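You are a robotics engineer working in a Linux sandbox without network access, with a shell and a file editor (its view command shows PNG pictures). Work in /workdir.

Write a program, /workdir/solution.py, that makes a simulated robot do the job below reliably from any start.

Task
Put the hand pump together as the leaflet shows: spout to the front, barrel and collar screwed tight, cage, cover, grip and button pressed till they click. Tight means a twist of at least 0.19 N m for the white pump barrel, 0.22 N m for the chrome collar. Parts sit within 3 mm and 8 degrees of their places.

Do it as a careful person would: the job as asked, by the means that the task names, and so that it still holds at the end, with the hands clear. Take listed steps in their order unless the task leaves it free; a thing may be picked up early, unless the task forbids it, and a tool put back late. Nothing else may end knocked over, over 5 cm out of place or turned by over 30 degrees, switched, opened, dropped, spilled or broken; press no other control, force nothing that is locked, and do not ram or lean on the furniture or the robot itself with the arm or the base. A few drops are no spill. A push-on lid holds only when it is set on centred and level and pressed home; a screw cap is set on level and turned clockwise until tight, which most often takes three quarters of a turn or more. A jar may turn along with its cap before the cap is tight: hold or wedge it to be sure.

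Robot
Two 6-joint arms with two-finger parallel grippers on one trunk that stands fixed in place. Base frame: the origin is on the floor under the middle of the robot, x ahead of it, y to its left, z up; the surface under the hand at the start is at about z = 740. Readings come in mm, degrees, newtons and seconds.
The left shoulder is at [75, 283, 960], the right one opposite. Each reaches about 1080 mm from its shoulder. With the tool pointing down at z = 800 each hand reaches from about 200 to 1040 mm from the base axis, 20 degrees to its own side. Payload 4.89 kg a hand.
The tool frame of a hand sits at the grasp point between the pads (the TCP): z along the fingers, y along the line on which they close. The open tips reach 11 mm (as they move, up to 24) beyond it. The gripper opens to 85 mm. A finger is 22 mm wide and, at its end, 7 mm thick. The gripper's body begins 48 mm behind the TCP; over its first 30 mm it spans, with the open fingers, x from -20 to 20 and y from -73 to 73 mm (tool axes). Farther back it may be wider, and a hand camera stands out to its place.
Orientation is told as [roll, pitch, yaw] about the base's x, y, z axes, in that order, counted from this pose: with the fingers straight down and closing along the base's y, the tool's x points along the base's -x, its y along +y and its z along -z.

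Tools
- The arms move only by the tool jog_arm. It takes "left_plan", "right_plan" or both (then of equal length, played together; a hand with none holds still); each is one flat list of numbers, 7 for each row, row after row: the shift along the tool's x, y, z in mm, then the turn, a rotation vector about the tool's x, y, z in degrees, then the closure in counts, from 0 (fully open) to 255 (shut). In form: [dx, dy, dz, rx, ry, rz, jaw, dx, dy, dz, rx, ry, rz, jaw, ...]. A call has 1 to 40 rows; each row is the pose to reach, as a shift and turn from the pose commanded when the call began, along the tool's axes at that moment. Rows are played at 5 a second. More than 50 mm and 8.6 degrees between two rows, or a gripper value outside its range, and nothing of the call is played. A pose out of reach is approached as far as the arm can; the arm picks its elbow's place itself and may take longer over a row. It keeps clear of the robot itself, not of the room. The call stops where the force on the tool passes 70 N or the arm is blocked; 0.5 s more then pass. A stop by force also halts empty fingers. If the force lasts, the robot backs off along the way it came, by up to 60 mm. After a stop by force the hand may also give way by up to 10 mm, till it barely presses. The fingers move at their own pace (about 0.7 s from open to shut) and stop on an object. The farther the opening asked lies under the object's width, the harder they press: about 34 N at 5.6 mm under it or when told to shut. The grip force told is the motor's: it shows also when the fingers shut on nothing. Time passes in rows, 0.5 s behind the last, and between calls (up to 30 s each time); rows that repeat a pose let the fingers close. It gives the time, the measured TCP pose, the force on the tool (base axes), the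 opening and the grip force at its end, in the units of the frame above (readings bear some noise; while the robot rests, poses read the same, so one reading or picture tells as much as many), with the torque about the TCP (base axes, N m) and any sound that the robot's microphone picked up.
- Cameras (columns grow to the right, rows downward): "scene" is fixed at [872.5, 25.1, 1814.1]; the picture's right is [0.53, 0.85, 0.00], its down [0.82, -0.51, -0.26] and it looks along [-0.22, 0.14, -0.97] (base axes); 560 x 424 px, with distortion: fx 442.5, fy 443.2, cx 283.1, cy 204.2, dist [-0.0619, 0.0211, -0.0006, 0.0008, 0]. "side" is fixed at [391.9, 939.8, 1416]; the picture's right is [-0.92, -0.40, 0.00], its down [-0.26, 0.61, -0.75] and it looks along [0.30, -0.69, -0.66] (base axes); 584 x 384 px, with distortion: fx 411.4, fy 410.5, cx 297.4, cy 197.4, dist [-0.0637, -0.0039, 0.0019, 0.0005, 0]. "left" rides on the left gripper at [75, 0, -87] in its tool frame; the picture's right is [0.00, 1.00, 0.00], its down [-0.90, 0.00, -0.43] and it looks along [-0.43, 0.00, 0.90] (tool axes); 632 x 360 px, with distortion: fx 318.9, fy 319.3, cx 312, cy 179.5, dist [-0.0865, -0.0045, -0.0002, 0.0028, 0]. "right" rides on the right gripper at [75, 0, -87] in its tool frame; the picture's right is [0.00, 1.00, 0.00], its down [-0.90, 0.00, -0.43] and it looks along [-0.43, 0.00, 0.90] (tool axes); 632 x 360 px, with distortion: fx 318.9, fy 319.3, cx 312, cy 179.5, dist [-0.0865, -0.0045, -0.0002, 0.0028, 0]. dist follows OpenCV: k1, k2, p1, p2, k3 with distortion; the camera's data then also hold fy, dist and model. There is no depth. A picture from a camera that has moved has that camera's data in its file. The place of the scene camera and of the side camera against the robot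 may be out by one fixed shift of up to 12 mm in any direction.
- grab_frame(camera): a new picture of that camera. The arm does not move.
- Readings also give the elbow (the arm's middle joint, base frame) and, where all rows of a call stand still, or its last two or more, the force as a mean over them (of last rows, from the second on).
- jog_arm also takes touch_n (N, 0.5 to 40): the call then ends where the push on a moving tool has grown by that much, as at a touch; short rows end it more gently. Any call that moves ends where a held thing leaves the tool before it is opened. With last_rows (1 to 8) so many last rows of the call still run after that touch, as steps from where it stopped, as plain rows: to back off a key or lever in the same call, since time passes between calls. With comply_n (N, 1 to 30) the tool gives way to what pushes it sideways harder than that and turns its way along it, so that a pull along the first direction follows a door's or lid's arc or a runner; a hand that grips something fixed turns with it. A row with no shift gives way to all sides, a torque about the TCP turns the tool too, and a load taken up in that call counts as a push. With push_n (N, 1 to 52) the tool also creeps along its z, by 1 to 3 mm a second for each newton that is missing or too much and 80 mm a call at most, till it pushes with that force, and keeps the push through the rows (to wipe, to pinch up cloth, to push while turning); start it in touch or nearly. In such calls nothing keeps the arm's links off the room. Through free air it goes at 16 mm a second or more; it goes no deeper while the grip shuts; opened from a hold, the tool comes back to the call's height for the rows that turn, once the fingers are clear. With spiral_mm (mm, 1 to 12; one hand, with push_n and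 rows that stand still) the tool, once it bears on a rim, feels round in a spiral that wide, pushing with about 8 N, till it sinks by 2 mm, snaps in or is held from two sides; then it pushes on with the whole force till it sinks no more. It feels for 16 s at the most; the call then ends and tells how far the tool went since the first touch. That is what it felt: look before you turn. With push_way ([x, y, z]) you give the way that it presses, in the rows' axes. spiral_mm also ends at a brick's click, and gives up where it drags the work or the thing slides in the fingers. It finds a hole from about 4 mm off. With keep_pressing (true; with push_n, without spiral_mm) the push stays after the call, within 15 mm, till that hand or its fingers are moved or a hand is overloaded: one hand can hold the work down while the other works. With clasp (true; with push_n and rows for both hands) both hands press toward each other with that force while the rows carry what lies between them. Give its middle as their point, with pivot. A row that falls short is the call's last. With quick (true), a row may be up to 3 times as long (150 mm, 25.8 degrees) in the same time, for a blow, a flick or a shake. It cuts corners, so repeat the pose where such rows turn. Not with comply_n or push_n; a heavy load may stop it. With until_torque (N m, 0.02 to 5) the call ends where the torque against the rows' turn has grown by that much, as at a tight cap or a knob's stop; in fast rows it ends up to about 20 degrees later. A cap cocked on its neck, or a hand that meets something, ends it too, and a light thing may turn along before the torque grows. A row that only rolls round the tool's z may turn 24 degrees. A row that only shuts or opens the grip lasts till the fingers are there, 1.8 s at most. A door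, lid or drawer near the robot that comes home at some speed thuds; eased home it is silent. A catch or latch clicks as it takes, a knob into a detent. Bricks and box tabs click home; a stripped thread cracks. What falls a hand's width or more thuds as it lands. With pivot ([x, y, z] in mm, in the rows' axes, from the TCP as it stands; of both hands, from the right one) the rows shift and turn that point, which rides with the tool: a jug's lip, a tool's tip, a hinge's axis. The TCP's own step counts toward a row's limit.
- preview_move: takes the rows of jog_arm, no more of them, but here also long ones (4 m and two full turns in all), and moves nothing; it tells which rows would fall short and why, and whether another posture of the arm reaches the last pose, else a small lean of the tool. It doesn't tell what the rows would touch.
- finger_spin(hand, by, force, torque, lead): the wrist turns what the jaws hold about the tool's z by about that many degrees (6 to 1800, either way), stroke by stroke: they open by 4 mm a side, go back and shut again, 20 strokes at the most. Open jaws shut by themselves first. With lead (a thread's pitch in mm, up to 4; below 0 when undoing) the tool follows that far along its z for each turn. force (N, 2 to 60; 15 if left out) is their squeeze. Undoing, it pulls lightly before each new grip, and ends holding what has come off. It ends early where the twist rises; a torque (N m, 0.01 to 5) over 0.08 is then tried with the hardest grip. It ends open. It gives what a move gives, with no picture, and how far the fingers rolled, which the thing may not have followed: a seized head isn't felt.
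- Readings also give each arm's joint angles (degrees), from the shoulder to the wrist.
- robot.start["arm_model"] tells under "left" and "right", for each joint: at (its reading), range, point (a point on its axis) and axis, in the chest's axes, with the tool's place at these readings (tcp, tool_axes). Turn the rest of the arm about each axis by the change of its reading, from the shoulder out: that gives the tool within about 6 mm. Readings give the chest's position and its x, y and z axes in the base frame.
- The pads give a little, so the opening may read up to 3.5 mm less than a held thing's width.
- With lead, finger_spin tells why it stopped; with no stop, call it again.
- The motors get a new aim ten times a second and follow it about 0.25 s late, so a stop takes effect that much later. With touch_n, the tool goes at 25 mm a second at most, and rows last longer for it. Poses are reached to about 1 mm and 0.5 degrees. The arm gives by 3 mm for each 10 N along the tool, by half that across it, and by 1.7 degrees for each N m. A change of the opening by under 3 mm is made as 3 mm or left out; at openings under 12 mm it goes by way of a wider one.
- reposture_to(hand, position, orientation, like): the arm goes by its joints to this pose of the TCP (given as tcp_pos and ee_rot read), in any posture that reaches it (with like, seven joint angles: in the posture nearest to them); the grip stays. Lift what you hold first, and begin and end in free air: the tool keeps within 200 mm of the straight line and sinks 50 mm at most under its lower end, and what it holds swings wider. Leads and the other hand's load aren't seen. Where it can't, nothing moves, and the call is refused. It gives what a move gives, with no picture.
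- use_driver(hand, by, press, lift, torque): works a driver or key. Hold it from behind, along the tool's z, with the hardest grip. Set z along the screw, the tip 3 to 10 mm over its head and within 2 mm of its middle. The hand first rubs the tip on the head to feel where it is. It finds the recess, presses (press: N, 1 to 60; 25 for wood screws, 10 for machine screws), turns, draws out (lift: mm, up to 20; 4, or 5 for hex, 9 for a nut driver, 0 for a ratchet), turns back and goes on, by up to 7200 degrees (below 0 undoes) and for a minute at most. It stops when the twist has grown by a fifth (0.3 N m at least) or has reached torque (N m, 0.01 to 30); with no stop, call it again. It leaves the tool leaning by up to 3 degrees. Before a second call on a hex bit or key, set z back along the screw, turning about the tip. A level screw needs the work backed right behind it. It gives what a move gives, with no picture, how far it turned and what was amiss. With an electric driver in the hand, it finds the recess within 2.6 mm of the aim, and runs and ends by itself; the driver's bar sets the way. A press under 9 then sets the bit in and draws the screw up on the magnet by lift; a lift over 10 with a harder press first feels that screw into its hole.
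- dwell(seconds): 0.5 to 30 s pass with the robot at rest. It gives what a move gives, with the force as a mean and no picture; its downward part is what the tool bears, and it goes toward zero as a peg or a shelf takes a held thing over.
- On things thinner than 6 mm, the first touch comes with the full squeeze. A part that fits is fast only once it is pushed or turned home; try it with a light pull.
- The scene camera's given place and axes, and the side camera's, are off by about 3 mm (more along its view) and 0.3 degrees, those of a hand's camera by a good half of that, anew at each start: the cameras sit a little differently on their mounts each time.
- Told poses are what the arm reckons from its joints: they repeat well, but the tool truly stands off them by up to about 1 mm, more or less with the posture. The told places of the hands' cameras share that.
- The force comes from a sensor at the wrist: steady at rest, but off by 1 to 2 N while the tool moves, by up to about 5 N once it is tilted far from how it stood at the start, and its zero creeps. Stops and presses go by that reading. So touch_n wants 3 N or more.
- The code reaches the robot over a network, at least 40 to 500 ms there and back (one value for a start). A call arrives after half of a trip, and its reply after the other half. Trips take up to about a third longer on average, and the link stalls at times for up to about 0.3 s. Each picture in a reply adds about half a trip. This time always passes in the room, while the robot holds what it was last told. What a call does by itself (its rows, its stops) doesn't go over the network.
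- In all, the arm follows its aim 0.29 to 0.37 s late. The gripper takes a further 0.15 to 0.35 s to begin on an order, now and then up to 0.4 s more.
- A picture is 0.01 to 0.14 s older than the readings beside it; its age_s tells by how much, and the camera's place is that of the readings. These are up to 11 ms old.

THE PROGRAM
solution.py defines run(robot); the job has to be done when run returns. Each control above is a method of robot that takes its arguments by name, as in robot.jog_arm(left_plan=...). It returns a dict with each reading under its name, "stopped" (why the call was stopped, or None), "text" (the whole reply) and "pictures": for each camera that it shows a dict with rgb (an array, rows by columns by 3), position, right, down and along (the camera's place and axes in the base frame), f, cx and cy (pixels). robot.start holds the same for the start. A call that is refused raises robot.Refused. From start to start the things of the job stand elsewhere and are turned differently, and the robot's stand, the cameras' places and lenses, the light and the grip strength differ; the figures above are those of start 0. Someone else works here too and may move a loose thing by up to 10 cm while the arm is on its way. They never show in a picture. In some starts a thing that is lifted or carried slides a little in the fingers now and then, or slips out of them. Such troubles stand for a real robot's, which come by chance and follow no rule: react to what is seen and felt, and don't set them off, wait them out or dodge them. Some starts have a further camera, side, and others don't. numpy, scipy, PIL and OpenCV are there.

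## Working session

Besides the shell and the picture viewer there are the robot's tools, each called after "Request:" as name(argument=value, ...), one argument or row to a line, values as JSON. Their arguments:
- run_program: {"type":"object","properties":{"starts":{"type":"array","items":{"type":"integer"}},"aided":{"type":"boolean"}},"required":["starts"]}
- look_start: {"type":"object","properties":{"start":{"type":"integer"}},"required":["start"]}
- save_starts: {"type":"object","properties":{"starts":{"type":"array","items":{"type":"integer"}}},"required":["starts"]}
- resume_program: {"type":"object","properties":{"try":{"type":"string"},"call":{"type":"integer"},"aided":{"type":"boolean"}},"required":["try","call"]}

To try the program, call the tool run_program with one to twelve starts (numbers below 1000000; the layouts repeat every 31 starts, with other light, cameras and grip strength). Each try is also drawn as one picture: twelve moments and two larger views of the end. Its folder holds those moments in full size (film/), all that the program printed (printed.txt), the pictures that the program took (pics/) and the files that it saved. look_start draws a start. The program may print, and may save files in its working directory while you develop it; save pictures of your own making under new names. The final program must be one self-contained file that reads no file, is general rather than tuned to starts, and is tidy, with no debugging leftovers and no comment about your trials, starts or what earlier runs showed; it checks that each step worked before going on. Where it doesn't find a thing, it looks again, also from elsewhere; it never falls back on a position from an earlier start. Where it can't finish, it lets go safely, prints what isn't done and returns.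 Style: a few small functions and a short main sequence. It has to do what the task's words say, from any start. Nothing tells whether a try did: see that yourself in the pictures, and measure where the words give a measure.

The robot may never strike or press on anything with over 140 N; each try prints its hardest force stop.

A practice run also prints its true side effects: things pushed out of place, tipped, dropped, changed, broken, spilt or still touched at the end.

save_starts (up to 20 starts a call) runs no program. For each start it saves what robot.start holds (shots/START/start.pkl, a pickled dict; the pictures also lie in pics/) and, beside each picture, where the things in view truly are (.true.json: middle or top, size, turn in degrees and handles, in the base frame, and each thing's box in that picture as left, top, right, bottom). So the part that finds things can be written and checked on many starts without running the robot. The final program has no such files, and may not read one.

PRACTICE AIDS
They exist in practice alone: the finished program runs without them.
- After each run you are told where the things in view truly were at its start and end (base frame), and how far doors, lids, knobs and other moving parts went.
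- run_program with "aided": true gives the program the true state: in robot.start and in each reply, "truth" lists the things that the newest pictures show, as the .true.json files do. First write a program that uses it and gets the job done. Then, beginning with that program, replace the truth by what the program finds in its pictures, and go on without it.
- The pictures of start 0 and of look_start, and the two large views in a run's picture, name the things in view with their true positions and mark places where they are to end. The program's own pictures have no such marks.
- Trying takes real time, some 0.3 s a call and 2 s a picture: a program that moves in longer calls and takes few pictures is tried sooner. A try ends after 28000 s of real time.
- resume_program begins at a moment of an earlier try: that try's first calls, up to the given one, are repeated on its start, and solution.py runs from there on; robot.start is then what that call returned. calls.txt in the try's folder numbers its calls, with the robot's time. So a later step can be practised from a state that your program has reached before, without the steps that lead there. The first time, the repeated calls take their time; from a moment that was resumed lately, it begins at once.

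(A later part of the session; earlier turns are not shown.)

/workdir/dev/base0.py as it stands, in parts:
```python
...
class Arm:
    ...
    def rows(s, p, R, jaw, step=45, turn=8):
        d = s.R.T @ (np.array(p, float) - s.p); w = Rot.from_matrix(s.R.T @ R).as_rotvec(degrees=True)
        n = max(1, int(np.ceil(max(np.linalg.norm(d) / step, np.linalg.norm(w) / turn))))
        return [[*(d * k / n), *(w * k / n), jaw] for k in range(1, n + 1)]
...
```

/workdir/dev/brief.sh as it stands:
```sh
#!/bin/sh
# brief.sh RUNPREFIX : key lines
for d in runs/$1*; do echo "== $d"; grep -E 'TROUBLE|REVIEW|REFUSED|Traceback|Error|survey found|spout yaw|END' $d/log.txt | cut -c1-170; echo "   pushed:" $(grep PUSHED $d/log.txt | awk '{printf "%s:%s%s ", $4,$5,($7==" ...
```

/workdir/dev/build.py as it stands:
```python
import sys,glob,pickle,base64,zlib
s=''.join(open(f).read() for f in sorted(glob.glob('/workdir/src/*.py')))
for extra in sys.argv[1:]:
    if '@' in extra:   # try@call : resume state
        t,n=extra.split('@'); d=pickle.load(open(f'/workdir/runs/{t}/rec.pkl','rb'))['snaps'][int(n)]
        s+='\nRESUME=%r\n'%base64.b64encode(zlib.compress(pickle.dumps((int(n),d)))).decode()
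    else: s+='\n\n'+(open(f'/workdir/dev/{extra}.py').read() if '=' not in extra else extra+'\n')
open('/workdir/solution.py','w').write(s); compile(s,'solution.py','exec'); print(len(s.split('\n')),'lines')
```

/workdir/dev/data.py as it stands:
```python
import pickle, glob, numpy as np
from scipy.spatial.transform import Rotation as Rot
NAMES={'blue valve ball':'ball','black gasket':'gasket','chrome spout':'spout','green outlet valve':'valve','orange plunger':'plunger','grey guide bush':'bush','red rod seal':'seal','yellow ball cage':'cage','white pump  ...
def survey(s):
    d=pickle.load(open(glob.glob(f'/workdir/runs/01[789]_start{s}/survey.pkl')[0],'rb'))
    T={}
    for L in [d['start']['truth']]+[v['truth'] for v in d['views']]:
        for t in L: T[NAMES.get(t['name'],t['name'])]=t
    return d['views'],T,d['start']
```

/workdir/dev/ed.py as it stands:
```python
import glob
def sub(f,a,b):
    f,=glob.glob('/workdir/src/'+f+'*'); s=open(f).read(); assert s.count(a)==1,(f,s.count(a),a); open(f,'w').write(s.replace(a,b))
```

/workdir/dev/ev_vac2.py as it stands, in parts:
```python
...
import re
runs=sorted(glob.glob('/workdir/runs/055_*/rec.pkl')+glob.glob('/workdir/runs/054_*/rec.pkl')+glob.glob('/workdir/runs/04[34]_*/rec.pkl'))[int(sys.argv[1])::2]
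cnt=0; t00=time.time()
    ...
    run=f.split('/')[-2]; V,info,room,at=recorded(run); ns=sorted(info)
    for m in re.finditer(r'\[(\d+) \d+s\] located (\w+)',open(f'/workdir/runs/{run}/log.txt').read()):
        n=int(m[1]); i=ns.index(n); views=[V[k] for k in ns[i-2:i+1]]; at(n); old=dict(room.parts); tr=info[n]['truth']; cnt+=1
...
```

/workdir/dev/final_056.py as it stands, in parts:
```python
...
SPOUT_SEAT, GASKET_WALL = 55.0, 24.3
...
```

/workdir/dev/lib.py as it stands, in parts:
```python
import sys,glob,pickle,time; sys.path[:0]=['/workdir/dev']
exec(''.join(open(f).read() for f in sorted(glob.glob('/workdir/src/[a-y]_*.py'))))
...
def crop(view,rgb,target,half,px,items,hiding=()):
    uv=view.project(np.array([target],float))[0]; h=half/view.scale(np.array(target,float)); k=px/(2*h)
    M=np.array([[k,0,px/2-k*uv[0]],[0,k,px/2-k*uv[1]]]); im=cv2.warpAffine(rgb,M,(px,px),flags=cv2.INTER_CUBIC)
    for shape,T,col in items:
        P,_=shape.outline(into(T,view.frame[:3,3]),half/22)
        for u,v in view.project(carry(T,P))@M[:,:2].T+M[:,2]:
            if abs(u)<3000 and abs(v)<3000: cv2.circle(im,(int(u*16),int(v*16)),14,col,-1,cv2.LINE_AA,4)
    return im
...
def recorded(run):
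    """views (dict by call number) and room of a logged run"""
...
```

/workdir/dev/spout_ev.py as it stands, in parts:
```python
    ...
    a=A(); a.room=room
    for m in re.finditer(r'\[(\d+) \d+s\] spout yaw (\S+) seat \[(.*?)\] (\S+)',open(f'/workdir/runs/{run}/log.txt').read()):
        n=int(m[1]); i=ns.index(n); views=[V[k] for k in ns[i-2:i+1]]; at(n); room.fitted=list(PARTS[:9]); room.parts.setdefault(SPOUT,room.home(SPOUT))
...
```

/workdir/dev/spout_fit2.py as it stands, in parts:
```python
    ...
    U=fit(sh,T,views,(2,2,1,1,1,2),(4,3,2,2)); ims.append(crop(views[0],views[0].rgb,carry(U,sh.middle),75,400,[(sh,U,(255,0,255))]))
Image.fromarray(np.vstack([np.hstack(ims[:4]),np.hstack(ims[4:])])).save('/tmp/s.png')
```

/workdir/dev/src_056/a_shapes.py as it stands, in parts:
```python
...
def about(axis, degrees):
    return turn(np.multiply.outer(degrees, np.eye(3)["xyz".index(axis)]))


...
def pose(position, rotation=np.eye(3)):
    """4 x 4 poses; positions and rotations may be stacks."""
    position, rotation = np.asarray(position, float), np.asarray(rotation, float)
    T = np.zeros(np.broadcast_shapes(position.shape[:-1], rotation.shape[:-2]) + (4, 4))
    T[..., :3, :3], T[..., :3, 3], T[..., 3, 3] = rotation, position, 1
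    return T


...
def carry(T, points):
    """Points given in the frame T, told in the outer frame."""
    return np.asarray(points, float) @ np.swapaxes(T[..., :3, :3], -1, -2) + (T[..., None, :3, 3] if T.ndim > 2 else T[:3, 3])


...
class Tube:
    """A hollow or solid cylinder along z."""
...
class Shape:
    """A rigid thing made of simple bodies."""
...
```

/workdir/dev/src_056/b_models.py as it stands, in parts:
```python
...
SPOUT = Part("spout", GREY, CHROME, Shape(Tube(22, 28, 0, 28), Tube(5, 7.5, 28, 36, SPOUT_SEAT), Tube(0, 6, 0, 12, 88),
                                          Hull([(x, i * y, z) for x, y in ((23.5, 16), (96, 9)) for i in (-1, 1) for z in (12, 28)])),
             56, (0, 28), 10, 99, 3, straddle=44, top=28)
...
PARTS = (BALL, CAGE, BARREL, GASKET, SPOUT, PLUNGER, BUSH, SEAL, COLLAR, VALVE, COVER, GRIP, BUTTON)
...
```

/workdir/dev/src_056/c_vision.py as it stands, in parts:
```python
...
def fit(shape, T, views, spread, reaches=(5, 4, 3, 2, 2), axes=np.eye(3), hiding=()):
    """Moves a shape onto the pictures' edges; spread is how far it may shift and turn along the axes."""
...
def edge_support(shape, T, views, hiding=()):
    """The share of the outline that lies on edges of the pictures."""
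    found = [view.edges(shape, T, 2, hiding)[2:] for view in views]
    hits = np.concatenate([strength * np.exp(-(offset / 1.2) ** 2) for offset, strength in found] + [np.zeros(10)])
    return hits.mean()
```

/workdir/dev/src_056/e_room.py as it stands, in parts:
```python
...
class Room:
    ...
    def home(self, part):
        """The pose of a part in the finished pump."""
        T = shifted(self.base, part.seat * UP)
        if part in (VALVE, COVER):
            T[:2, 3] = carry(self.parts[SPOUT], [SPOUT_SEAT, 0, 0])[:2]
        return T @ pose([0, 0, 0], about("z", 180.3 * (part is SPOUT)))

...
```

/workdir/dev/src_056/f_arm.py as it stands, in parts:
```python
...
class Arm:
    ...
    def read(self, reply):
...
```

```bash
cd /workdir; cat > dev/seatfit.py <<'E'
import sys; sys.path[:0]=['/workdir/dev']
from lib import *
import re
out=[]
for run in sorted(glob.glob('/workdir/runs/04[34]_*')+glob.glob('/workdir/runs/058*')):
    run=run.split('/')[-1]; s=open(f'/workdir/runs/{run}/log.txt').read()
    ns=[int(n) for n in re.findall(r'\[(\d+) \d+s\] spout yaw',s)]
    if not ns: continue
    V,info,room,at=recorded(run); ks=[k for k in sorted(info) if k<=ns[-1]][-3:]
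    views=[V[k] for k in ks]; at(ks[-1]); room.fitted=list(PARTS[:9])
    hiding=[(p.shape,room.parts[p]) for p in room.fitted if p is not SPOUT]
    row=[]
    for seat,ring in ((55,(5,7.5,28,36)),(55.8,(5,7.5,28,36))):
        sh=Shape(SPOUT.shape.bodies[0],Tube(*ring,seat),*SPOUT.shape.bodies[2:])
        starts=room.home(SPOUT)@pose([0,0,0],about('z',np.arange(-6,6.1,3)))
        fits=[fit(sh,T,views,(1,1,.5,.01,.01,3),hiding=hiding) for T in starts]
        T=max(fits,key=lambda T:edge_support(sh,T,views,hiding))
        U=fit(Shape(sh.bodies[1]),T,views,(1,1,.3,.01,.01,.01),(2,2),hiding=hiding)
        row+=[carry(T,[seat,0,0])-room.base[:3,3],carry(U,[seat,0,0])-room.base[:3,3]]
    out.append(row); print(run,*[r.round(1) for r in row])
print(np.mean(out,0),np.std(out,0))
v=views; im=[crop(x,x.rgb,carry(U,[seat,0,36]),16,400,[(Shape(sh.bodies[1]),U,(255,0,0))]) for x in v]
Image.fromarray(np.hstack(im)).save('/tmp/s.png')
E
python3 dev/seatfit.py
```

```text
043_start1015 [-54.5  -0.1  98.7] [-54.6  -0.2  98.7] [-55.2  -0.2  98.6] [-55.2  -0.2  98.6]
043_start1018 [-54.9  -0.   98.8] [-54.9  -0.2  98.8] [-55.5   0.1  98.6] [-55.5  -0.   98.5]
043_start103 [-55.    0.1  98.9] [-55.2   0.1  98.9] [-55.6   0.1  98.8] [-55.6  -0.   98.7]
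043_start112 [-54.9  -0.6  98.7] [-55.1  -0.7  98.7] [-55.5  -0.6  98.6] [-55.5  -0.6  98.6]
043_start120 [-54.8  -0.3  98.9] [-54.9  -0.3  98.9] [-55.4  -0.3  98.9] [-55.5  -0.2  98.9]
043_start13 [-54.3  -0.3  98.4] [-54.3  -0.3  98.4] [-55.   -0.3  98.4] [-55.1  -0.4  98.4]
043_start131 [-54.6  -0.   99. ] [-54.8  -0.1  98.9] [-55.3  -0.   99. ] [-55.4   0.1  98.8]
043_start22 [-54.9   0.2  98.8] [-54.9   0.2  98.8] [-55.5   0.2  98.8] [-55.5   0.2  98.8]
044_start10 [-54.5  -0.2  98.7] [-54.7  -0.3  98.7] [-55.2  -0.2  98.7] [-55.1  -0.4  98.7]
044_start107 [-54.8  -0.1  98.6] [-54.9  -0.1  98.7] [-55.5  -0.1  98.5] [-55.5  -0.1  98.5]
044_start14 [-54.6   0.3  98.8] [-54.7   0.1  98.7] [-55.3   0.3  98.8] [-55.3   0.3  98.7]
044_start23 [-54.9  -0.1  98.8] [-55.   -0.2  98.8] [-55.6  -0.1  98.7] [-55.6  -0.2  98.7]
044_start24 [-55.   -0.5  99. ] [-55.1  -0.5  98.9] [-55.7  -0.5  99. ] [-55.7  -0.5  98.9]
044_start25 [-55.   -0.2  98.3] [-55.1  -0.2  98.4] [-55.6  -0.1  98.4] [-55.6  -0.1  98.5]
044_start5 [-55.1  -0.5  98.5] [-55.2  -0.6  98.5] [-55.8  -0.5  98.4] [-55.8  -0.5  98.4]
044_start6 [-54.8  -0.1  98.8] [-54.9   0.   98.7] [-55.5  -0.   98.8] [-55.5  -0.   98.7]
058_start2034 [-54.9  -0.1  98.5] [-55.1  -0.2  98.6] [-55.6  -0.1  98.5] [-55.7  -0.2  98.5]
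058_start2036 [-54.7   0.4  98.7] [-54.9   0.3  98.6] [-55.4   0.4  98.7] [-55.4   0.3  98.6]
058_start2044 [-54.5  -0.3  99.2] [-54.4  -0.3  99.1] [-55.3  -0.2  99.3] [-55.3  -0.2  99.2]
[[-54.78  -0.12  98.75]
 [-54.88  -0.18  98.72]
 [-55.46  -0.11  98.7 ]
 [-55.46  -0.14  98.66]] [[0.21 0.25 0.21]
 [0.24 0.24 0.16]
 [0.19 0.25 0.23]
 [0.2  0.25 0.19]]
```

View /tmp/s.png

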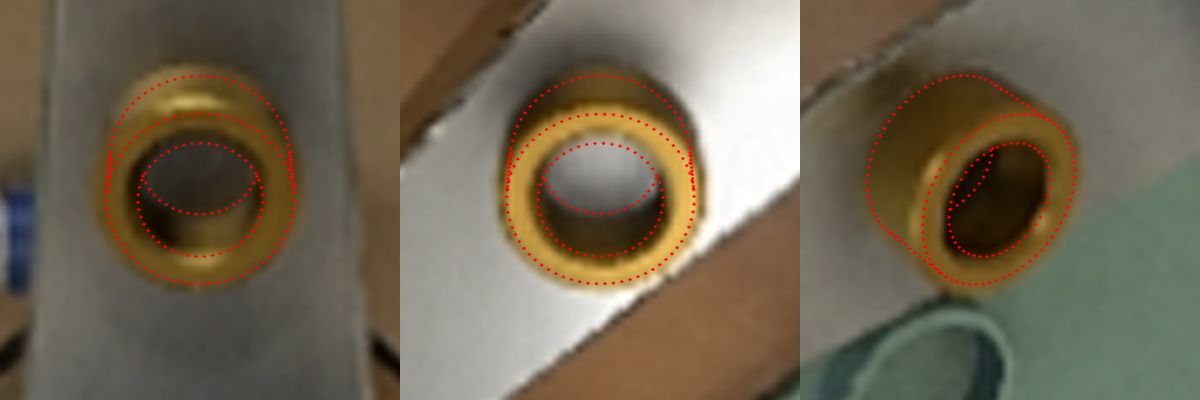

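```bash
cd /workdir; cat > dev/seatfit2.py <<'E'
import sys; sys.path[:0]=['/workdir/dev']
from lib import *
import re
D=[]
for run in sorted(glob.glob('/workdir/runs/04[34]_*')+glob.glob('/workdir/runs/058*')):
    run=run.split('/')[-1]; s=open(f'/workdir/runs/{run}/log.txt').read()
    ns=[int(n) for n in re.findall(r'\[(\d+) \d+s\] spout yaw',s)]
    if not ns: continue
    V,info,room,at=recorded(run); ks=[k for k in sorted(info) if k<=ns[-1]][-3:]
    views=[V[k] for k in ks]; at(ks[-1]); room.fitted=list(PARTS[:9])
    hiding=[(p.shape,room.parts[p]) for p in room.fitted if p is not SPOUT]
    starts=room.home(SPOUT)@pose([0,0,0],about('z',np.arange(-6,6.1,3)))
    fits=[fit(SPOUT.shape,T,views,(1,1,.5,.01,.01,3),hiding=hiding) for T in starts]
    T=max(fits,key=lambda T:edge_support(SPOUT.shape,T,views,hiding))
    D.append((views,hiding,T,room.base,room.home(SPOUT)))
res=[]
for inner,outer,top,seat in itertools.product((5,5.5),(7.5,8,8.5),(34,35,36),(56,)):
    sh=Shape(Tube(inner,outer,28,top,seat)); sc=[];at=[]
    for views,hiding,T,base,home in D:
        U=fit(sh,T,views,(2,2,.3,.01,.01,.01),(3,2,2,2),hiding=hiding); sc.append(edge_support(sh,U,views,hiding)); at.append(carry(U,[seat,0,0])-base[:3,3])
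    res.append((np.mean(sc),inner,outer,top,np.mean(at,0),np.std(at,0)))
for r in sorted(res,key=lambda r:-r[0]): print('%.3f'%r[0],*r[1:])
_,inner,outer,top,*_=max(res,key=lambda r:r[0]); sh=Shape(Tube(inner,outer,28,top,56)); rows=[]
for views,hiding,T,base,home in D[-2:]:
    U=fit(sh,T,views,(2,2,.3,.01,.01,.01),(3,2,2,2),hiding=hiding)
    rows.append(np.hstack([crop(x,x.rgb,carry(U,[56,0,34]),16,300,[(sh,U,(255,0,0))]) for x in views]))
Image.fromarray(np.vstack(rows)).save('/tmp/s.png')
E
python3 dev/seatfit2.py
```

```text
0.713 5.5 8.5 35 [-55.82  -0.2   98.95] [0.27 0.33 0.24]
0.701 5.5 8.5 36 [-55.83  -0.17  98.62] [0.28 0.32 0.2 ]
0.687 5.5 8 36 [-55.79  -0.15  98.6 ] [0.28 0.28 0.22]
0.679 5 8.5 35 [-55.8   -0.22  98.99] [0.27 0.32 0.24]
0.664 5.5 8 35 [-55.83  -0.21  98.89] [0.28 0.29 0.25]
0.663 5.5 8.5 34 [-55.77  -0.19  99.21] [0.26 0.34 0.27]
0.654 5 8.5 36 [-55.84  -0.19  98.7 ] [0.29 0.32 0.18]
0.650 5 8.5 34 [-55.77  -0.22  99.25] [0.26 0.33 0.27]
0.639 5 8 36 [-55.79  -0.17  98.66] [0.3  0.27 0.2 ]
0.628 5 8 35 [-55.8   -0.23  98.94] [0.29 0.28 0.25]
0.584 5.5 8 34 [-55.8   -0.2   99.05] [0.27 0.29 0.25]
0.568 5 8 34 [-55.78  -0.25  99.07] [0.27 0.28 0.26]
0.533 5.5 7.5 36 [-55.73  -0.12  98.63] [0.25 0.26 0.21]
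0.513 5.5 7.5 35 [-55.76  -0.18  98.72] [0.24 0.27 0.22]
0.487 5.5 7.5 34 [-55.74  -0.18  98.75] [0.25 0.26 0.2 ]
0.484 5 7.5 36 [-55.71  -0.16  98.7 ] [0.23 0.26 0.19]
0.476 5 7.5 35 [-55.69  -0.23  98.77] [0.24 0.24 0.24]
0.466 5 7.5 34 [-55.75  -0.22  98.78] [0.25 0.25 0.22]
```

View /tmp/s.png

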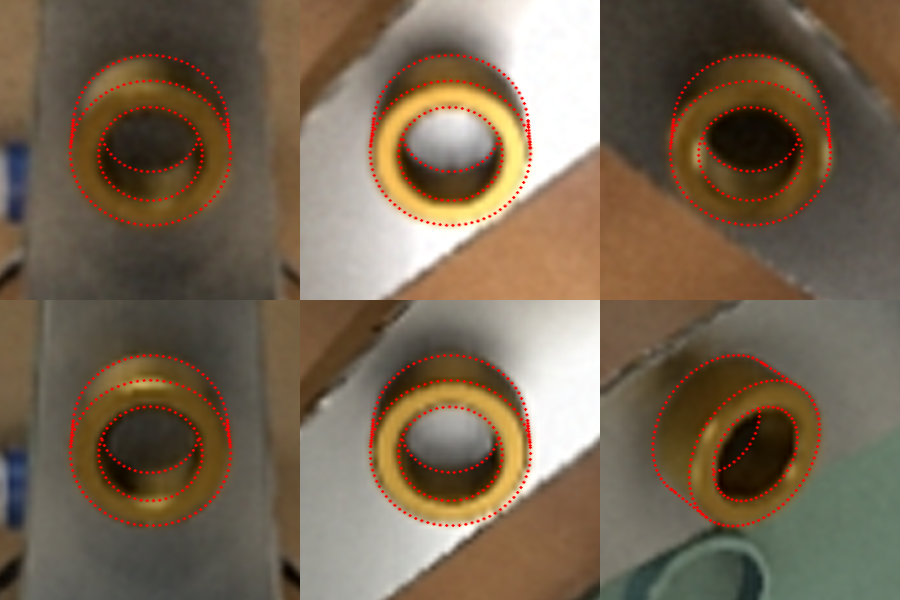

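```bash
cd /workdir; python3 - <<'E'
import sys; sys.path[:0]=['dev']
from ed import sub
sub('b_','SPOUT_SEAT, GASKET_WALL = 55.0, 24.3','SPOUT_SEAT, GASKET_WALL = 56.0, 24.3')
sub('b_','Tube(5, 7.5, 28, 36, SPOUT_SEAT), Tube(0, 6, 0, 12, 88)','Tube(5.5, 8.4, 28, 35.5, SPOUT_SEAT), Tube(0, 6, 0, 12, 88)')
sub('b_','12, (30, 98), 72, 82, 3)','12, (30, 98), 72, 82, 20)')
sub('b_','13, (7, 17), 9.5, 127, 7)','13, (7, 17), 9.5, 127, 4.5)')
sub('b_','24, (0, 23), 9, 127, 7, clicks=True)','24, (0, 23), 9, 127, 5, clicks=True)')
E
grep -n "proud" src/*.py | cut -c1-170; diff -r src dev/src_056 | grep -c '^<'; awk 'length>135' src/*.py | wc -l; awk '{ if (length>m) m=length } END {print m}' dev/final_056.py; python3 dev/build.py debug
```

```text
src/b_models.py:25:    proud: float  # how much higher it may stand when it is let go
src/e_room.py:133:        return part.screws and self.standoff(part) < part.proud
src/h_job.py:225:        arm.feel(shifted(goal, -4 * UP), 4 + part.proud)
src/h_job.py:226:        if (arm.tool @ arm.load[1])[2, 3] < room.home(part)[2, 3] + part.proud:
src/h_job.py:303:        if -SEATED < height < part.proud and (not arm.room.latched(part) if part.clicks else height > 1.5):
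5
1
135
1890 lines
```

Request:
run_program(
  starts=[2047,2048,2049,2050,2051,2052],
)

```text
start 2047: the program ran to its end; ended at 1598 s after 616 calls; force stops 0; side effects: none; picture: runs/069_start2047/film.png
truly, at the start (base frame, mm): blue valve ball middle [1018.0, -50.0, 748.0], turned 27.0 degrees; black gasket middle [941.0, 131.0, 742.0], turned 91.0 degrees; chrome spout middle [748.0, 524.0, 758.0], turned -47.0 degrees; green outlet valve middle [627.0, 122.0, 749.0], turned 43.0 degrees; orange plunger middle [973.0, -161.0, 797.0], turned 11.0 degrees; grey guide bush middle [706.0, 40.0, 756.0], turned -61.0 degrees; red rod seal middle [833.0, -194.0, 747.0], turned 96.0 degrees; yellow ball cage middle [754.0, -63.0, 759.0], turned -87.0 degrees; white pump barrel middle [686.0, 200.0, 785.0], turned -90.0 degrees; chrome valve cover middle [808.0, -113.0, 759.0], turned 91.0 degrees; chrome collar middle [884.0, 19.0, 765.0], turned -87.0 degrees; black ribbed grip middle [705.0, 325.0, 750.0], turned -136.0 degrees; grey grip button middle [894.0, -60.0, 763.0], turned -87.0 degrees
truly, at the end (base frame, mm): blue valve ball middle [794.0, 180.0, 809.0], turned -42.0 degrees; black gasket middle [794.0, 181.0, 837.0], turned 48.0 degrees; chrome spout middle [759.0, 180.0, 857.0], turned -89.0 degrees; green outlet valve middle [738.0, 180.0, 876.0], turned 61.0 degrees; orange plunger middle [794.0, 180.0, 871.0], turned 55.0 degrees; grey guide bush middle [794.0, 180.0, 881.0], turned -45.0 degrees; red rod seal middle [794.0, 181.0, 892.0], turned 60.0 degrees; yellow ball cage middle [794.0, 180.0, 811.0], turned -63.0 degrees; white pump barrel middle [794.0, 180.0, 835.0], turned -84.0 degrees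; chrome valve cover middle [737.0, 180.0, 879.0], turned 160.0 degrees; chrome collar middle [794.0, 180.0, 884.0], turned -84.0 degrees; black ribbed grip middle [794.0, 180.0, 918.0], turned -160.0 degrees; grey grip button middle [794.0, 180.0, 929.0], turned -103.0 degrees; red outlet valve middle [679.0, 745.0, 758.0], turned -90.0 degrees; white hose elbow middle [739.0, 700.0, 769.0], turned -90.0 degrees; blue inlet valve middle [679.0, 800.0, 758.0], turned -90.0 degrees
The barrel is tight at 0.48 N m.
The collar is tight at 0.54 N m.
the fingers did not get the grip
The pump is put together.

start 2048: the program ran to its end; ended at 1543 s after 640 calls; force stops 0; side effects: none; picture: runs/069_start2048/film.png
truly, at the start (base frame, mm): blue valve ball middle [618.0, 74.0, 748.0], turned -35.0 degrees; black gasket middle [951.0, -155.0, 746.0], turned -116.0 degrees; chrome spout middle [747.0, 398.0, 758.0], turned -102.0 degrees; green outlet valve middle [815.0, -274.0, 757.0], turned 136.0 degrees; orange plunger middle [924.0, 71.0, 789.0], turned 155.0 degrees; grey guide bush middle [866.0, 74.0, 748.0], turned -72.0 degrees; red rod seal middle [893.0, -40.0, 750.0], turned 83.0 degrees; yellow ball cage middle [671.0, -167.0, 759.0], turned -87.0 degrees; white pump barrel middle [656.0, 183.0, 785.0], turned -120.0 degrees; chrome valve cover middle [725.0, -213.0, 759.0], turned -163.0 degrees; chrome collar middle [802.0, -86.0, 765.0], turned -87.0 degrees; black ribbed grip middle [741.0, 229.0, 750.0], turned -179.0 degrees; grey grip button middle [811.0, -166.0, 763.0], turned -87.0 degrees; hand pump leaflet middle [937.0, 336.0, 873.0], turned -91.0 degrees; small draining board middle [776.0, -163.0, 750.0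], turned -87.0 degrees
truly, at the end (base frame, mm): blue valve ball middle [794.0, 80.0, 809.0], turned -9.0 degrees; black gasket middle [795.0, 80.0, 837.0], turned -88.0 degrees; chrome spout middle [759.0, 80.0, 857.0], turned -90.0 degrees; green outlet valve middle [737.0, 80.0, 876.0], turned 172.0 degrees; orange plunger middle [794.0, 80.0, 871.0], turned 127.0 degrees; grey guide bush middle [794.0, 80.0, 881.0], turned -116.0 degrees; red rod seal middle [794.0, 80.0, 892.0], turned 58.0 degrees; yellow ball cage middle [794.0, 80.0, 811.0], turned -57.0 degrees; white pump barrel middle [794.0, 80.0, 835.0], turned -117.0 degrees; chrome valve cover middle [738.0, 80.0, 879.0], turned -140.0 degrees; chrome collar middle [794.0, 80.0, 884.0], turned -90.0 degrees; black ribbed grip middle [794.0, 80.0, 918.0], turned -176.0 degrees; grey grip button middle [794.0, 80.0, 929.0], turned -51.0 degrees; red outlet valve middle [679.0, 645.0, 758.0], turned -90.0 degrees; white hose elbow middle [739.0, 600.0, 769.0], turned -90.0 degrees; blue inlet valve middle [679.0, 700.0, 758.0], turned -90.0 degrees
The barrel is tight at 0.49 N m.
the fingers did not get the bush
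The collar is tight at 0.71 N m.
The pump is put together.

start 2049: the program ran to its end; ended at 1289 s after 553 calls; force stops 0; side effects: none; picture: runs/069_start2049/film.png
truly, at the start (base frame, mm): blue valve ball middle [688.0, 325.0, 748.0], turned -30.0 degrees; black gasket middle [740.0, 249.0, 742.0], turned 96.0 degrees; chrome spout middle [732.0, 482.0, 758.0], turned -104.0 degrees; green outlet valve middle [935.0, -28.0, 757.0], turned -166.0 degrees; orange plunger middle [915.0, -118.0, 797.0], turned 53.0 degrees; grey guide bush middle [677.0, 26.0, 748.0], turned -36.0 degrees; red rod seal middle [717.0, -104.0, 750.0], turned -172.0 degrees; yellow ball cage middle [769.0, -15.0, 759.0], turned -67.0 degrees; white pump barrel middle [824.0, 370.0, 785.0], turned -92.0 degrees; chrome valve cover middle [826.0, -203.0, 751.0], turned 162.0 degrees; chrome collar middle [895.0, 44.0, 765.0], turned -94.0 degrees; black ribbed grip middle [733.0, 386.0, 750.0], turned -83.0 degrees; grey grip button middle [894.0, -37.0, 763.0], turned -94.0 degrees; hand pump leaflet middle [976.0, 418.0, 873.0], turned -87.0 degrees
truly, at the end (base frame, mm): blue valve ball middle [844.0, 180.0, 809.0], turned -30.0 degrees; black gasket middle [845.0, 180.0, 837.0], turned 86.0 degrees; chrome spout middle [809.0, 180.0, 857.0], turned -91.0 degrees; orange plunger middle [845.0, 180.0, 871.0], turned 68.0 degrees; grey guide bush middle [844.0, 180.0, 881.0], turned -13.0 degrees; red rod seal middle [844.0, 180.0, 892.0], turned -136.0 degrees; yellow ball cage middle [844.0, 180.0, 811.0], turned -40.0 degrees; white pump barrel middle [844.0, 180.0, 835.0], turned -98.0 degrees; chrome valve cover middle [788.0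, 180.0, 879.0], turned -177.0 degrees; chrome collar middle [844.0, 180.0, 884.0], turned -89.0 degrees; black ribbed grip middle [845.0, 180.0, 918.0], turned -95.0 degrees; grey grip button middle [845.0, 180.0, 929.0], turned -91.0 degrees; red outlet valve middle [729.0, 745.0, 758.0], turned -90.0 degrees; white hose elbow middle [789.0, 699.0, 769.0], turned -90.0 degrees; blue inlet valve middle [729.0, 800.0, 758.0], turned -90.0 degrees
The barrel is tight at 0.81 N m.
The collar is tight at 0.52 N m.
The pump is put together.

start 2050: the program ran to its end; ended at 1666 s after 576 calls; force stops 0; side effects: none; picture: runs/069_start2050/film.png
truly, at the start (base frame, mm): blue valve ball middle [964.0, -41.0, 748.0], turned 155.0 degrees; black gasket middle [873.0, 120.0, 758.0], turned -115.0 degrees; chrome spout middle [792.0, 621.0, 758.0], turned -14.0 degrees; green outlet valve middle [714.0, 216.0, 749.0], turned -88.0 degrees; orange plunger middle [907.0, 206.0, 789.0], turned -163.0 degrees; grey guide bush middle [982.0, 135.0, 748.0], turned -98.0 degrees; red rod seal middle [874.0, 2.0, 750.0], turned 136.0 degrees; yellow ball cage middle [664.0, 25.0, 759.0], turned -88.0 degrees; white pump barrel middle [764.0, 434.0, 767.0], turned 93.0 degrees; chrome valve cover middle [737.0, -53.0, 759.0], turned -88.0 degrees; chrome collar middle [796.0, 105.0, 765.0], turned -88.0 degrees; black ribbed grip middle [656.0, 432.0, 750.0], turned -89.0 degrees; grey grip button middle [805.0, 42.0, 761.0], turned 22.0 degrees; hand pump leaflet middle [947.0, 467.0, 873.0], turned -90.0 degrees; small draining board middle [769.0, 29.0, 750.0], turned -88.0 degrees
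truly, at the end (base frame, mm): black gasket middle [794.0, 230.0, 837.0], turned -102.0 degrees; chrome spout middle [759.0, 230.0, 857.0], turned -90.0 degrees; green outlet valve middle [737.0, 229.0, 876.0], turned -91.0 degrees; orange plunger middle [795.0, 230.0, 871.0], turned -163.0 degrees; grey guide bush middle [794.0, 230.0, 881.0], turned -96.0 degrees; red rod seal middle [794.0, 230.0, 892.0], turned 165.0 degrees; white pump barrel middle [794.0, 230.0, 835.0], turned 168.0 degrees; chrome valve cover middle [738.0, 230.0, 879.0], turned -61.0 degrees; chrome collar middle [794.0, 230.0, 884.0], turned -87.0 degrees; black ribbed grip middle [795.0, 230.0, 918.0], turned -110.0 degrees; grey grip button middle [795.0, 230.0, 929.0], turned 64.0 degrees; white hose elbow middle [739.0, 749.0, 769.0], turned -90.0 degrees; red outlet valve middle [679.0, 795.0, 758.0], turned -90.0 degrees
The barrel is tight at 0.51 N m.
The collar is tight at 0.59 N m.
The pump is put together.

start 2051: the program ran to its end; ended at 1406 s after 573 calls; force stops 0; side effects: none; picture: runs/069_start2051/film.png
truly, at the start (base frame, mm): blue valve ball middle [617.0, -69.0, 756.0], turned -112.0 degrees; black gasket middle [842.0, 170.0, 742.0], turned -69.0 degrees; chrome spout middle [653.0, 566.0, 758.0], turned 99.0 degrees; green outlet valve middle [939.0, -1.0, 749.0], turned 104.0 degrees; orange plunger middle [562.0, -111.0, 789.0], turned 49.0 degrees; grey guide bush middle [637.0, 257.0, 748.0], turned -172.0 degrees; red rod seal middle [900.0, -154.0, 742.0], turned 127.0 degrees; yellow ball cage middle [639.0, -5.0, 759.0], turned -90.0 degrees; white pump barrel middle [723.0, 383.0, 767.0], turned 107.0 degrees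; chrome valve cover middle [722.0, -46.0, 759.0], turned 18.0 degrees; chrome collar middle [783.0, 86.0, 765.0], turned -50.0 degrees; black ribbed grip middle [620.0, 418.0, 750.0], turned -129.0 degrees; grey grip button middle [779.0, -10.0, 763.0], turned -90.0 degrees; small draining board middle [744.0, -5.0, 750.0], turned -90.0 degrees
truly, at the end (base frame, mm): black gasket middle [744.0, 231.0, 837.0], turned -102.0 degrees; chrome spout middle [710.0, 230.0, 857.0], turned -90.0 degrees; orange plunger middle [745.0, 230.0, 871.0], turned 91.0 degrees; grey guide bush middle [744.0, 230.0, 881.0], turned -158.0 degrees; red rod seal middle [744.0, 230.0, 892.0], turned -153.0 degrees; yellow ball cage middle [744.0, 230.0, 811.0], turned -63.0 degrees; white pump barrel middle [744.0, 230.0, 835.0], turned 168.0 degrees; chrome valve cover middle [688.0, 230.0, 879.0], turned 46.0 degrees; chrome collar middle [744.0, 230.0, 884.0], turned -50.0 degrees; black ribbed grip middle [745.0, 230.0, 918.0], turned -141.0 degrees; grey grip button middle [745.0, 230.0, 929.0], turned -63.0 degrees; white hose elbow middle [689.0, 749.0, 769.0], turned -90.0 degrees; red outlet valve middle [629.0, 795.0, 758.0], turned -90.0 degrees; hand pump leaflet middle [884.0, 492.0, 873.0], turned -88.0 degrees; green pressure sensor middle [754.0, 760.0, 762.0], turned -90.0 degrees; blue inlet valve middle [629.0, 850.0, 758.0], turned -90.0 degrees
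The barrel is tight at 0.61 N m.
The collar is tight at 0.56 N m.
The pump is put together.

start 2052: the program ran to its end; ended at 1742 s after 673 calls; force stops 0; side effects: none; picture: runs/069_start2052/film.png
truly, at the start (base frame, mm): blue valve ball middle [721.0, 316.0, 748.0], turned 54.0 degrees; black gasket middle [716.0, 73.0, 748.0], turned -13.0 degrees; chrome spout middle [726.0, 515.0, 758.0], turned -97.0 degrees; green outlet valve middle [944.0, 141.0, 749.0], turned -155.0 degrees; orange plunger middle [1028.0, -132.0, 789.0], turned 165.0 degrees; grey guide bush middle [741.0, 159.0, 748.0], turned 157.0 degrees; red rod seal middle [861.0, -118.0, 750.0], turned -40.0 degrees; yellow ball cage middle [723.0, -61.0, 759.0], turned -92.0 degrees; white pump barrel middle [817.0, 291.0, 767.0], turned 10.0 degrees; chrome valve cover middle [775.0, -160.0, 759.0], turned -165.0 degrees; chrome collar middle [860.0, 9.0, 765.0], turned -92.0 degrees; black ribbed grip middle [702.0, 429.0, 750.0], turned -116.0 degrees; grey grip button middle [862.0, -71.0, 763.0], turned -92.0 degrees; hand pump leaflet middle [988.0, 420.0, 873.0], turned -90.0 degrees
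truly, at the end (base frame, mm): blue valve ball middle [844.0, 180.0, 809.0], turned 54.0 degrees; black gasket middle [845.0, 180.0, 837.0], turned 47.0 degrees; chrome spout middle [810.0, 180.0, 857.0], turned -90.0 degrees; green outlet valve middle [788.0, 180.0, 876.0], turned -176.0 degrees; grey guide bush middle [844.0, 180.0, 881.0], turned 161.0 degrees; red rod seal middle [844.0, 180.0, 892.0], turned -21.0 degrees; yellow ball cage middle [844.0, 180.0, 811.0], turned -68.0 degrees; white pump barrel middle [844.0, 180.0, 835.0], turned -81.0 degrees; chrome valve cover middle [788.0, 180.0, 879.0], turned -152.0 degrees; chrome collar middle [844.0, 180.0, 884.0], turned -96.0 degrees; black ribbed grip middle [845.0, 180.0, 918.0], turned -127.0 degrees; grey grip button middle [845.0, 180.0, 929.0], turned -65.0 degrees; red outlet valve middle [729.0, 745.0, 758.0], turned -90.0 degrees; white hose elbow middle [789.0, 699.0, 769.0], turned -90.0 degrees; blue inlet valve middle [729.0, 800.0, 758.0], turned -90.0 degrees
the barrel slipped out of the fingers
The barrel is tight at 0.76 N m.
The collar is tight at 0.76 N m.
The pump is put together.
```

```bash
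cd /workdir; cp dev/final_056.py solution.py; sh dev/brief.sh 069; python3 dev/rims.py 69; grep -h "seated plunger" runs/069*/log.txt
```

```text
== runs/069_start2047
[22 34s] survey found 13
[68 141s] survey found 13
[306 807s] REVIEW moved cover at [ 785.7 -107.9  760. ] tilt 6.5
[422 1150s] spout yaw -1.4 seat [737.5 181.2 838.7] None
[434 1178s] spout yaw 0.2 seat [736.9 180.6 838.8] None
[461 1248s] spout yaw 0.2 seat [737.1 180.6 838.8] None
[525 1395s] !! TROUBLE the fingers did not get the grip ['pick']
[616 1598s] END cpu 109
   pushed: ball:0.1 cage:0.8c barrel:0.9 gasket:0.2 spout:0.5 plunger:0.2 bush:0.3 seal:0.3 collar:1.0 valve:0.2 cover:0.2c grip:0.2c button:0.1c
== runs/069_start2048
[22 30s] survey found 13
[68 126s] survey found 13
[313 762s] !! TROUBLE the fingers did not get the bush ['pick']
[440 1102s] spout yaw -1.8 seat [737.9  81.2 838.6] None
[453 1134s] spout yaw -0.3 seat [737.5  80.2 838.6] None
[470 1186s] spout yaw -0.7 seat [737.9  80.3 838.9] None
[640 1542s] END cpu 123
   pushed: ball:-0.2 cage:0.3c barrel:0.7 gasket:-0.1 spout:-0.3 plunger:-0.2 bush:-0.2 seal:-0.2 collar:0.5 valve:-0.1 cover:-0.1c grip:0.1c button:-0.3c
== runs/069_start2049
[22 27s] survey found 13
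[68 120s] survey found 13
[353 873s] spout yaw -2.9 seat [788.3 181.7 838.5] None
[366 904s] spout yaw -0.5 seat [787.4 179.9 838.5] None
[383 955s] spout yaw -1.0 seat [787.7 180.  838.9] None
[553 1289s] END cpu 106
   pushed: ball:-0.1 cage:0.2c barrel:0.5 gasket:-0.1 spout:-0.2 plunger:-0.3 bush:-0.0 seal:-0.2 collar:0.4 valve:-0.4 cover:-0.1c grip:-0.3c button:-0.2c
== runs/069_start2050
[22 39s] survey found 13
[68 160s] survey found 13
[416 1236s] spout yaw -2.1 seat [738.2 231.1 838.8] None
[429 1274s] spout yaw -0.5 seat [737.4 230.1 838.8] None
[447 1341s] spout yaw -0.7 seat [738.  230.1 839.1] None
[576 1666s] END cpu 109
   pushed: ball:0.2 cage:0.4c barrel:1.0 gasket:0.5 spout:0.2 plunger:0.2 bush:0.6 seal:0.2 collar:1.0 valve:0.2 cover:0.3c grip:0.3c button:0.2c
== runs/069_start2051
[22 29s] survey found 13
[68 126s] survey found 13
[386 999s] spout yaw -2.3 seat [688.7 232.2 838.5] None
[399 1032s] spout yaw -0.1 seat [688.4 230.6 838.4] None
[421 1096s] spout yaw -0.3 seat [689.  230.8 838.6] None
[573 1406s] END cpu 109
   pushed: ball:0.1 cage:0.3c barrel:0.6 gasket:0.2 spout:0.0 plunger:-0.2 bush:-0.2 seal:0.0 collar:0.6 valve:-0.2 cover:-0.2c grip:-0.1c button:-0.0c
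== runs/069_start2052
[22 33s] survey found 13
[68 137s] survey found 13
[175 397s] !! TROUBLE the barrel slipped out of the fingers ['pick', 'slide', 'play']
[471 1259s] spout yaw -1.5 seat [787.5 180.5 838.1] None
[483 1288s] spout yaw 0.1 seat [787.4 179.8 838.5] None
[500 1351s] spout yaw -0.8 seat [788.1 180.4 839. ] None
[673 1742s] END cpu 148
   pushed: ball:0.1 cage:0.3c barrel:0.7 gasket:0.2 spout:-0.1 plunger:-0.1 bush:-0.0 seal:-0.2 collar:1.0 valve:-0.2 cover:-0.0c grip:0.1c button:0.2c
valve
   069_start2047 aim-off [-0.2  0.5] aside -0.5 err None retries 0 seated -0.2  0.5  0.2] press z 909.2
   069_start2048 aim-off [-0.5 -0.3] aside -0.2 err None retries 0 seated -0.6 -0.3  0.2] press z 908.9
   069_start2049 aim-off [-0.2  0.2] aside 0.3 err None retries 0 seated -0.2  0.1  0.5] press z 908.6
   069_start2050 aim-off [ 0.  -0.2] aside 0.0 err None retries 0 seated -0.  -0.3  0.5] press z 909.2
   069_start2051 aim-off [-0.3 -0.4] aside 0.2 err None retries 0 seated -0.3 -0.5  0.4] press z 908.8
   069_start2052 aim-off [-0.1 -0. ] aside 0.0 err None retries 0 seated -0.3 -0.1  0.8] press z 908.8
cover
   069_start2047 aim-off [0.3 0.5] aside -0.8 err None retries 0 seated 0.2 0.2 1.3] press z 915.5
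   069_start2048 aim-off [0.5 0.1] aside -0.1 err None retries 0 seated 0.5 0.  1.4] press z 915.0
   069_start2049 aim-off [-0.1  0.4] aside -0.1 err None retries 0 seated -0.   0.3  1.3] press z 915.1
   069_start2050 aim-off [-0.7  0. ] aside -0.5 err None retries 0 seated -0.6  0.1  1.4] press z 915.4
   069_start2051 aim-off [ 0.8 -0.2] aside 0.0 err None retries 4 seated  0.  -0.4  1.1] press z 915.0
   069_start2052 aim-off [-0.3 -0.1] aside -0.1 err None retries 0 seated -0.2 -0.1  1.3] press z 915.2
[293 780s] seated plunger [-0.3 -0.1  0. ]
[294 723s] seated plunger [-0.2  0.2 -0.1]
[251 586s] seated plunger [ 0.4 -0.4  0.1]
[295 852s] seated plunger [0.2 0.7 0. ]
[275 679s] seated plunger [ 0.1 -0.3 -0. ]
[360 948s] seated plunger [-0.4  0.1  0.2]
```

```bash
cd /workdir; grep -E '^\[(51[89]|52[0-9]|53[0-9]) ' runs/069_start2047/log.txt | grep -E 'located|pick|TROUBLE|touch_n|l 1 |REVIEW' | cut -c1-170; echo; grep -E '^\[(30[5-9]|31[0-9]|32[0-9]) ' runs/069_start2048/log.txt | grep -E 'located|pick|TROUBLE|touch_n|l 1 |REVIEW'| cut -c1-170; echo; grep -E '^\[(29[89]|30[0-9]|31[0-3]) ' runs/069_start2047/log.txt | grep -E 'located|pick|REVIEW|set_down' | cut -c1-150; grep -E "located cover|pick .* cover" runs/069_start2047/log.txt; awk 'length>135 {print FILENAME": "$0}' src/*.py
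```

```text
[519 1379s] located grip at [704.3 325.4 750. ] tilt 0.0
[519 1379s] pick left grip lean 0 tool tilt 0 [ 0.   0.  26.5]
[523 1392s]      . jog l 6 {'touch_n': 4} [704.5 325.7 766.2] [-0.2  0.   2.7] F [0.2 0.5 0.7] w 57.3 0.1 tz 0.01 
[524 1393s]      . jog l 1  [704.4 325.6 766.1] [0.3 0.1 2.7] F [0.6 0.3 0.8] w 38.4 0.0 tz 0.02 
[525 1395s]      . jog l 1  [704.4 325.6 766.2] [0.3 0.1 2.7] F [0.4 0.6 1. ] w 38.4 0.2 tz 0.01 
[525 1395s] !! TROUBLE the fingers did not get the grip ['pick']
[526 1396s]      . jog l 1  [704.4 325.6 766.2] [0.3 0.1 2.7] F [0.9 0.6 0.7] w 46.4 0.2 tz 0.01 

[307 748s] located bush at [699.8 299.8 747.8] tilt 0.0
[307 748s] pick left bush lean 0 tool tilt 0 [ 0.   0.  31.6]
[311 760s]      . jog l 6 {'touch_n': 4} [700.2 299.7 772.1] [-0.1  0.1 -1.4] F [ 0.6 -0.5  0.9] w 47.4 0.0 tz 0.04 
[312 761s]      . jog l 1  [700.1 299.7 772.1] [-0.1  0.1 -1.4] F [ 0.1 -0.4  0.8] w 28.5 0.1 tz 0.04 
[313 762s]      . jog l 1  [700.1 299.7 772.1] [-0.1  0.1 -1.4] F [ 0.2 -0.7  0.8] w 28.5 0.1 tz 0.06 
[313 762s] !! TROUBLE the fingers did not get the bush ['pick']
[314 764s]      . jog l 1  [700.1 299.7 772.1] [-0.1  0.1 -1.4] F [ 0.1 -0.6  1. ] w 36.3 0.1 tz 0.04 

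[306 807s] located bush at [702.4  43.4 755.8] tilt 0.0
[306 807s] REVIEW moved cover at [ 785.7 -107.9  760. ] tilt 6.5
[306 807s] pick left bush lean 0 tool tilt 0 [ 0.   0.  31.6]
[491 1316s] located cover at [ 785.9 -108.5  759.5] tilt 0.0
[491 1316s] pick left cover lean 0 tool tilt 0 [ 0.   0.  32.9]
src/b_models.py: VALVE = Part("valve", GREEN, ANY, Shape(Tube(0, 4.3, 0, 7), Tube(0, 6.5, 7, 16.1), Tube(0, 5.1, 16.1, 17.6)), 13, (7, 17), 9.5, 127, 4.5)
```

```bash
cd /workdir; grep -E "located grip" runs/069_start2047/log.txt; grep -E "located bush|set_down" runs/069_start2048/log.txt | cut -c1-100; python3 - <<'E'
import sys; sys.path[:0]=['dev']
from ed import sub
sub('b_','Tube(0, 5.1, 16.1, 17.6)), 13, (7, 17), 9.5, 127, 4.5)','Tube(0, 5.1, 16.1, 17.6)),\n             13, (7, 17), 9.5, 127, 4.5)')
E
python3 dev/build.py; cp solution.py dev/final_070.py; rm -rf dev/src_070; cp -r src dev/src_070; diff dev/final_056.py solution.py; grep -n -E "open\(|pickle|truth|_say|import " solution.py; grep -n "#" solution.py | grep -v -- "-----" | cut -c1-170; head -14 solution.py
```

```text
[519 1379s] located grip at [704.3 325.4 750. ] tilt 0.0
[546 1440s] located grip at [660.5 352.6 750. ] tilt 0.0
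[74 154s] located bush at [866.2  73.8 747.8] tilt 0.0
[82 172s] set_down left [700. 300. 740.] tilt 0
[191 487s] set_down right [640.   6. 740.] tilt 0
[270 666s] set_down left [764. 370. 740.] tilt 0
[307 748s] located bush at [699.8 299.8 747.8] tilt 0.0
[334 805s] located bush at [780.5 298.6 747.8] tilt 0.0
[368 883s] set_down left [640.   6. 740.] tilt 0
[484 1222s] set_down left [640.   6. 740.] tilt 0
[528 1314s] set_down left [640.   6. 740.] tilt 0
[605 1474s] set_down left [640.   6. 740.] tilt 0
1771 lines
227c227
< SPOUT_SEAT, GASKET_WALL = 55.0, 24.3
---
> SPOUT_SEAT, GASKET_WALL = 56.0, 24.3
259c259
< SPOUT = Part("spout", GREY, CHROME, Shape(Tube(22, 28, 0, 28), Tube(5, 7.5, 28, 36, SPOUT_SEAT), Tube(0, 6, 0, 12, 88),
---
> SPOUT = Part("spout", GREY, CHROME, Shape(Tube(22, 28, 0, 28), Tube(5.5, 8.4, 28, 35.5, SPOUT_SEAT), Tube(0, 6, 0, 12, 88),
262c262
< PLUNGER = Part("plunger", ORANGE, ANY, Shape(Tube(0, 13.3, 0, 10), Tube(0, 6, 10, 98)), 12, (30, 98), 72, 82, 3)
---
> PLUNGER = Part("plunger", ORANGE, ANY, Shape(Tube(0, 13.3, 0, 10), Tube(0, 6, 10, 98)), 12, (30, 98), 72, 82, 20)
267c267,268
< VALVE = Part("valve", GREEN, ANY, Shape(Tube(0, 4.3, 0, 7), Tube(0, 6.5, 7, 16.1), Tube(0, 5.1, 16.1, 17.6)), 13, (7, 17), 9.5, 127, 7)
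---
> VALVE = Part("valve", GREEN, ANY, Shape(Tube(0, 4.3, 0, 7), Tube(0, 6.5, 7, 16.1), Tube(0, 5.1, 16.1, 17.6)),
>              13, (7, 17), 9.5, 127, 4.5)
269c270
<              24, (0, 23), 9, 127, 7, clicks=True)
---
>              24, (0, 23), 9, 127, 5, clicks=True)
2:import contextlib
3:import dataclasses
4:import functools
5:import itertools
7:import cv2
8:import numpy as np
9:from scipy.spatial import ConvexHull
10:from scipy.spatial.transform import Rotation
236:    shade: tuple  # how light it is beside the board (natural logarithm, least and most)
238:    width: float  # the opening of the fingers that hold it
239:    hold: tuple  # lowest and highest z of the stretch that they may take
240:    tips: float  # z of their tips while it is fitted
241:    seat: float  # height of its foot over the table when it is home
242:    proud: float  # how much higher it may stand when it is let go
243:    straddle: float = 0  # the opening of the fingers that push it home
244:    top: float = 0  # z at which they push, if that is not its very top
275:DRUMS = (CAGE, COLLAR, COVER, GRIP, BUTTON)  # these have the same outline either way up
845:        self.laid = {}  # the poses in which parts were set down
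846:        self.catches = 0  # those heard to snap in, less those heard to pop out
1463:    if part is SEAL:  # a soft grip needs the finger tips clear of the ground
1558:SEATED = 2.4  # mm by which a part that is home may be felt off its height
1559:TIGHT, HOME = 0.28, 0.47  # N m that a screwed part must be felt to bear, and that show it to be at its thread's end
1560:GIVE = 0.6  # mm by which arm and fingers give for each newton of a push
1657:        if arm.squeeze > 1.5:  # the part stands askew between the fingers
"""Puts the hand pump together: the left hand fits the parts, the right hand fetches far ones."""
import contextlib
import dataclasses
import functools
import itertools

import cv2
import numpy as np
from scipy.spatial import ConvexHull
from scipy.spatial.transform import Rotation

TABLE = 740.0
UP = np.array([0.0, 0.0, 1.0])
DOWN = np.diag([-1.0, 1.0, -1.0])
```

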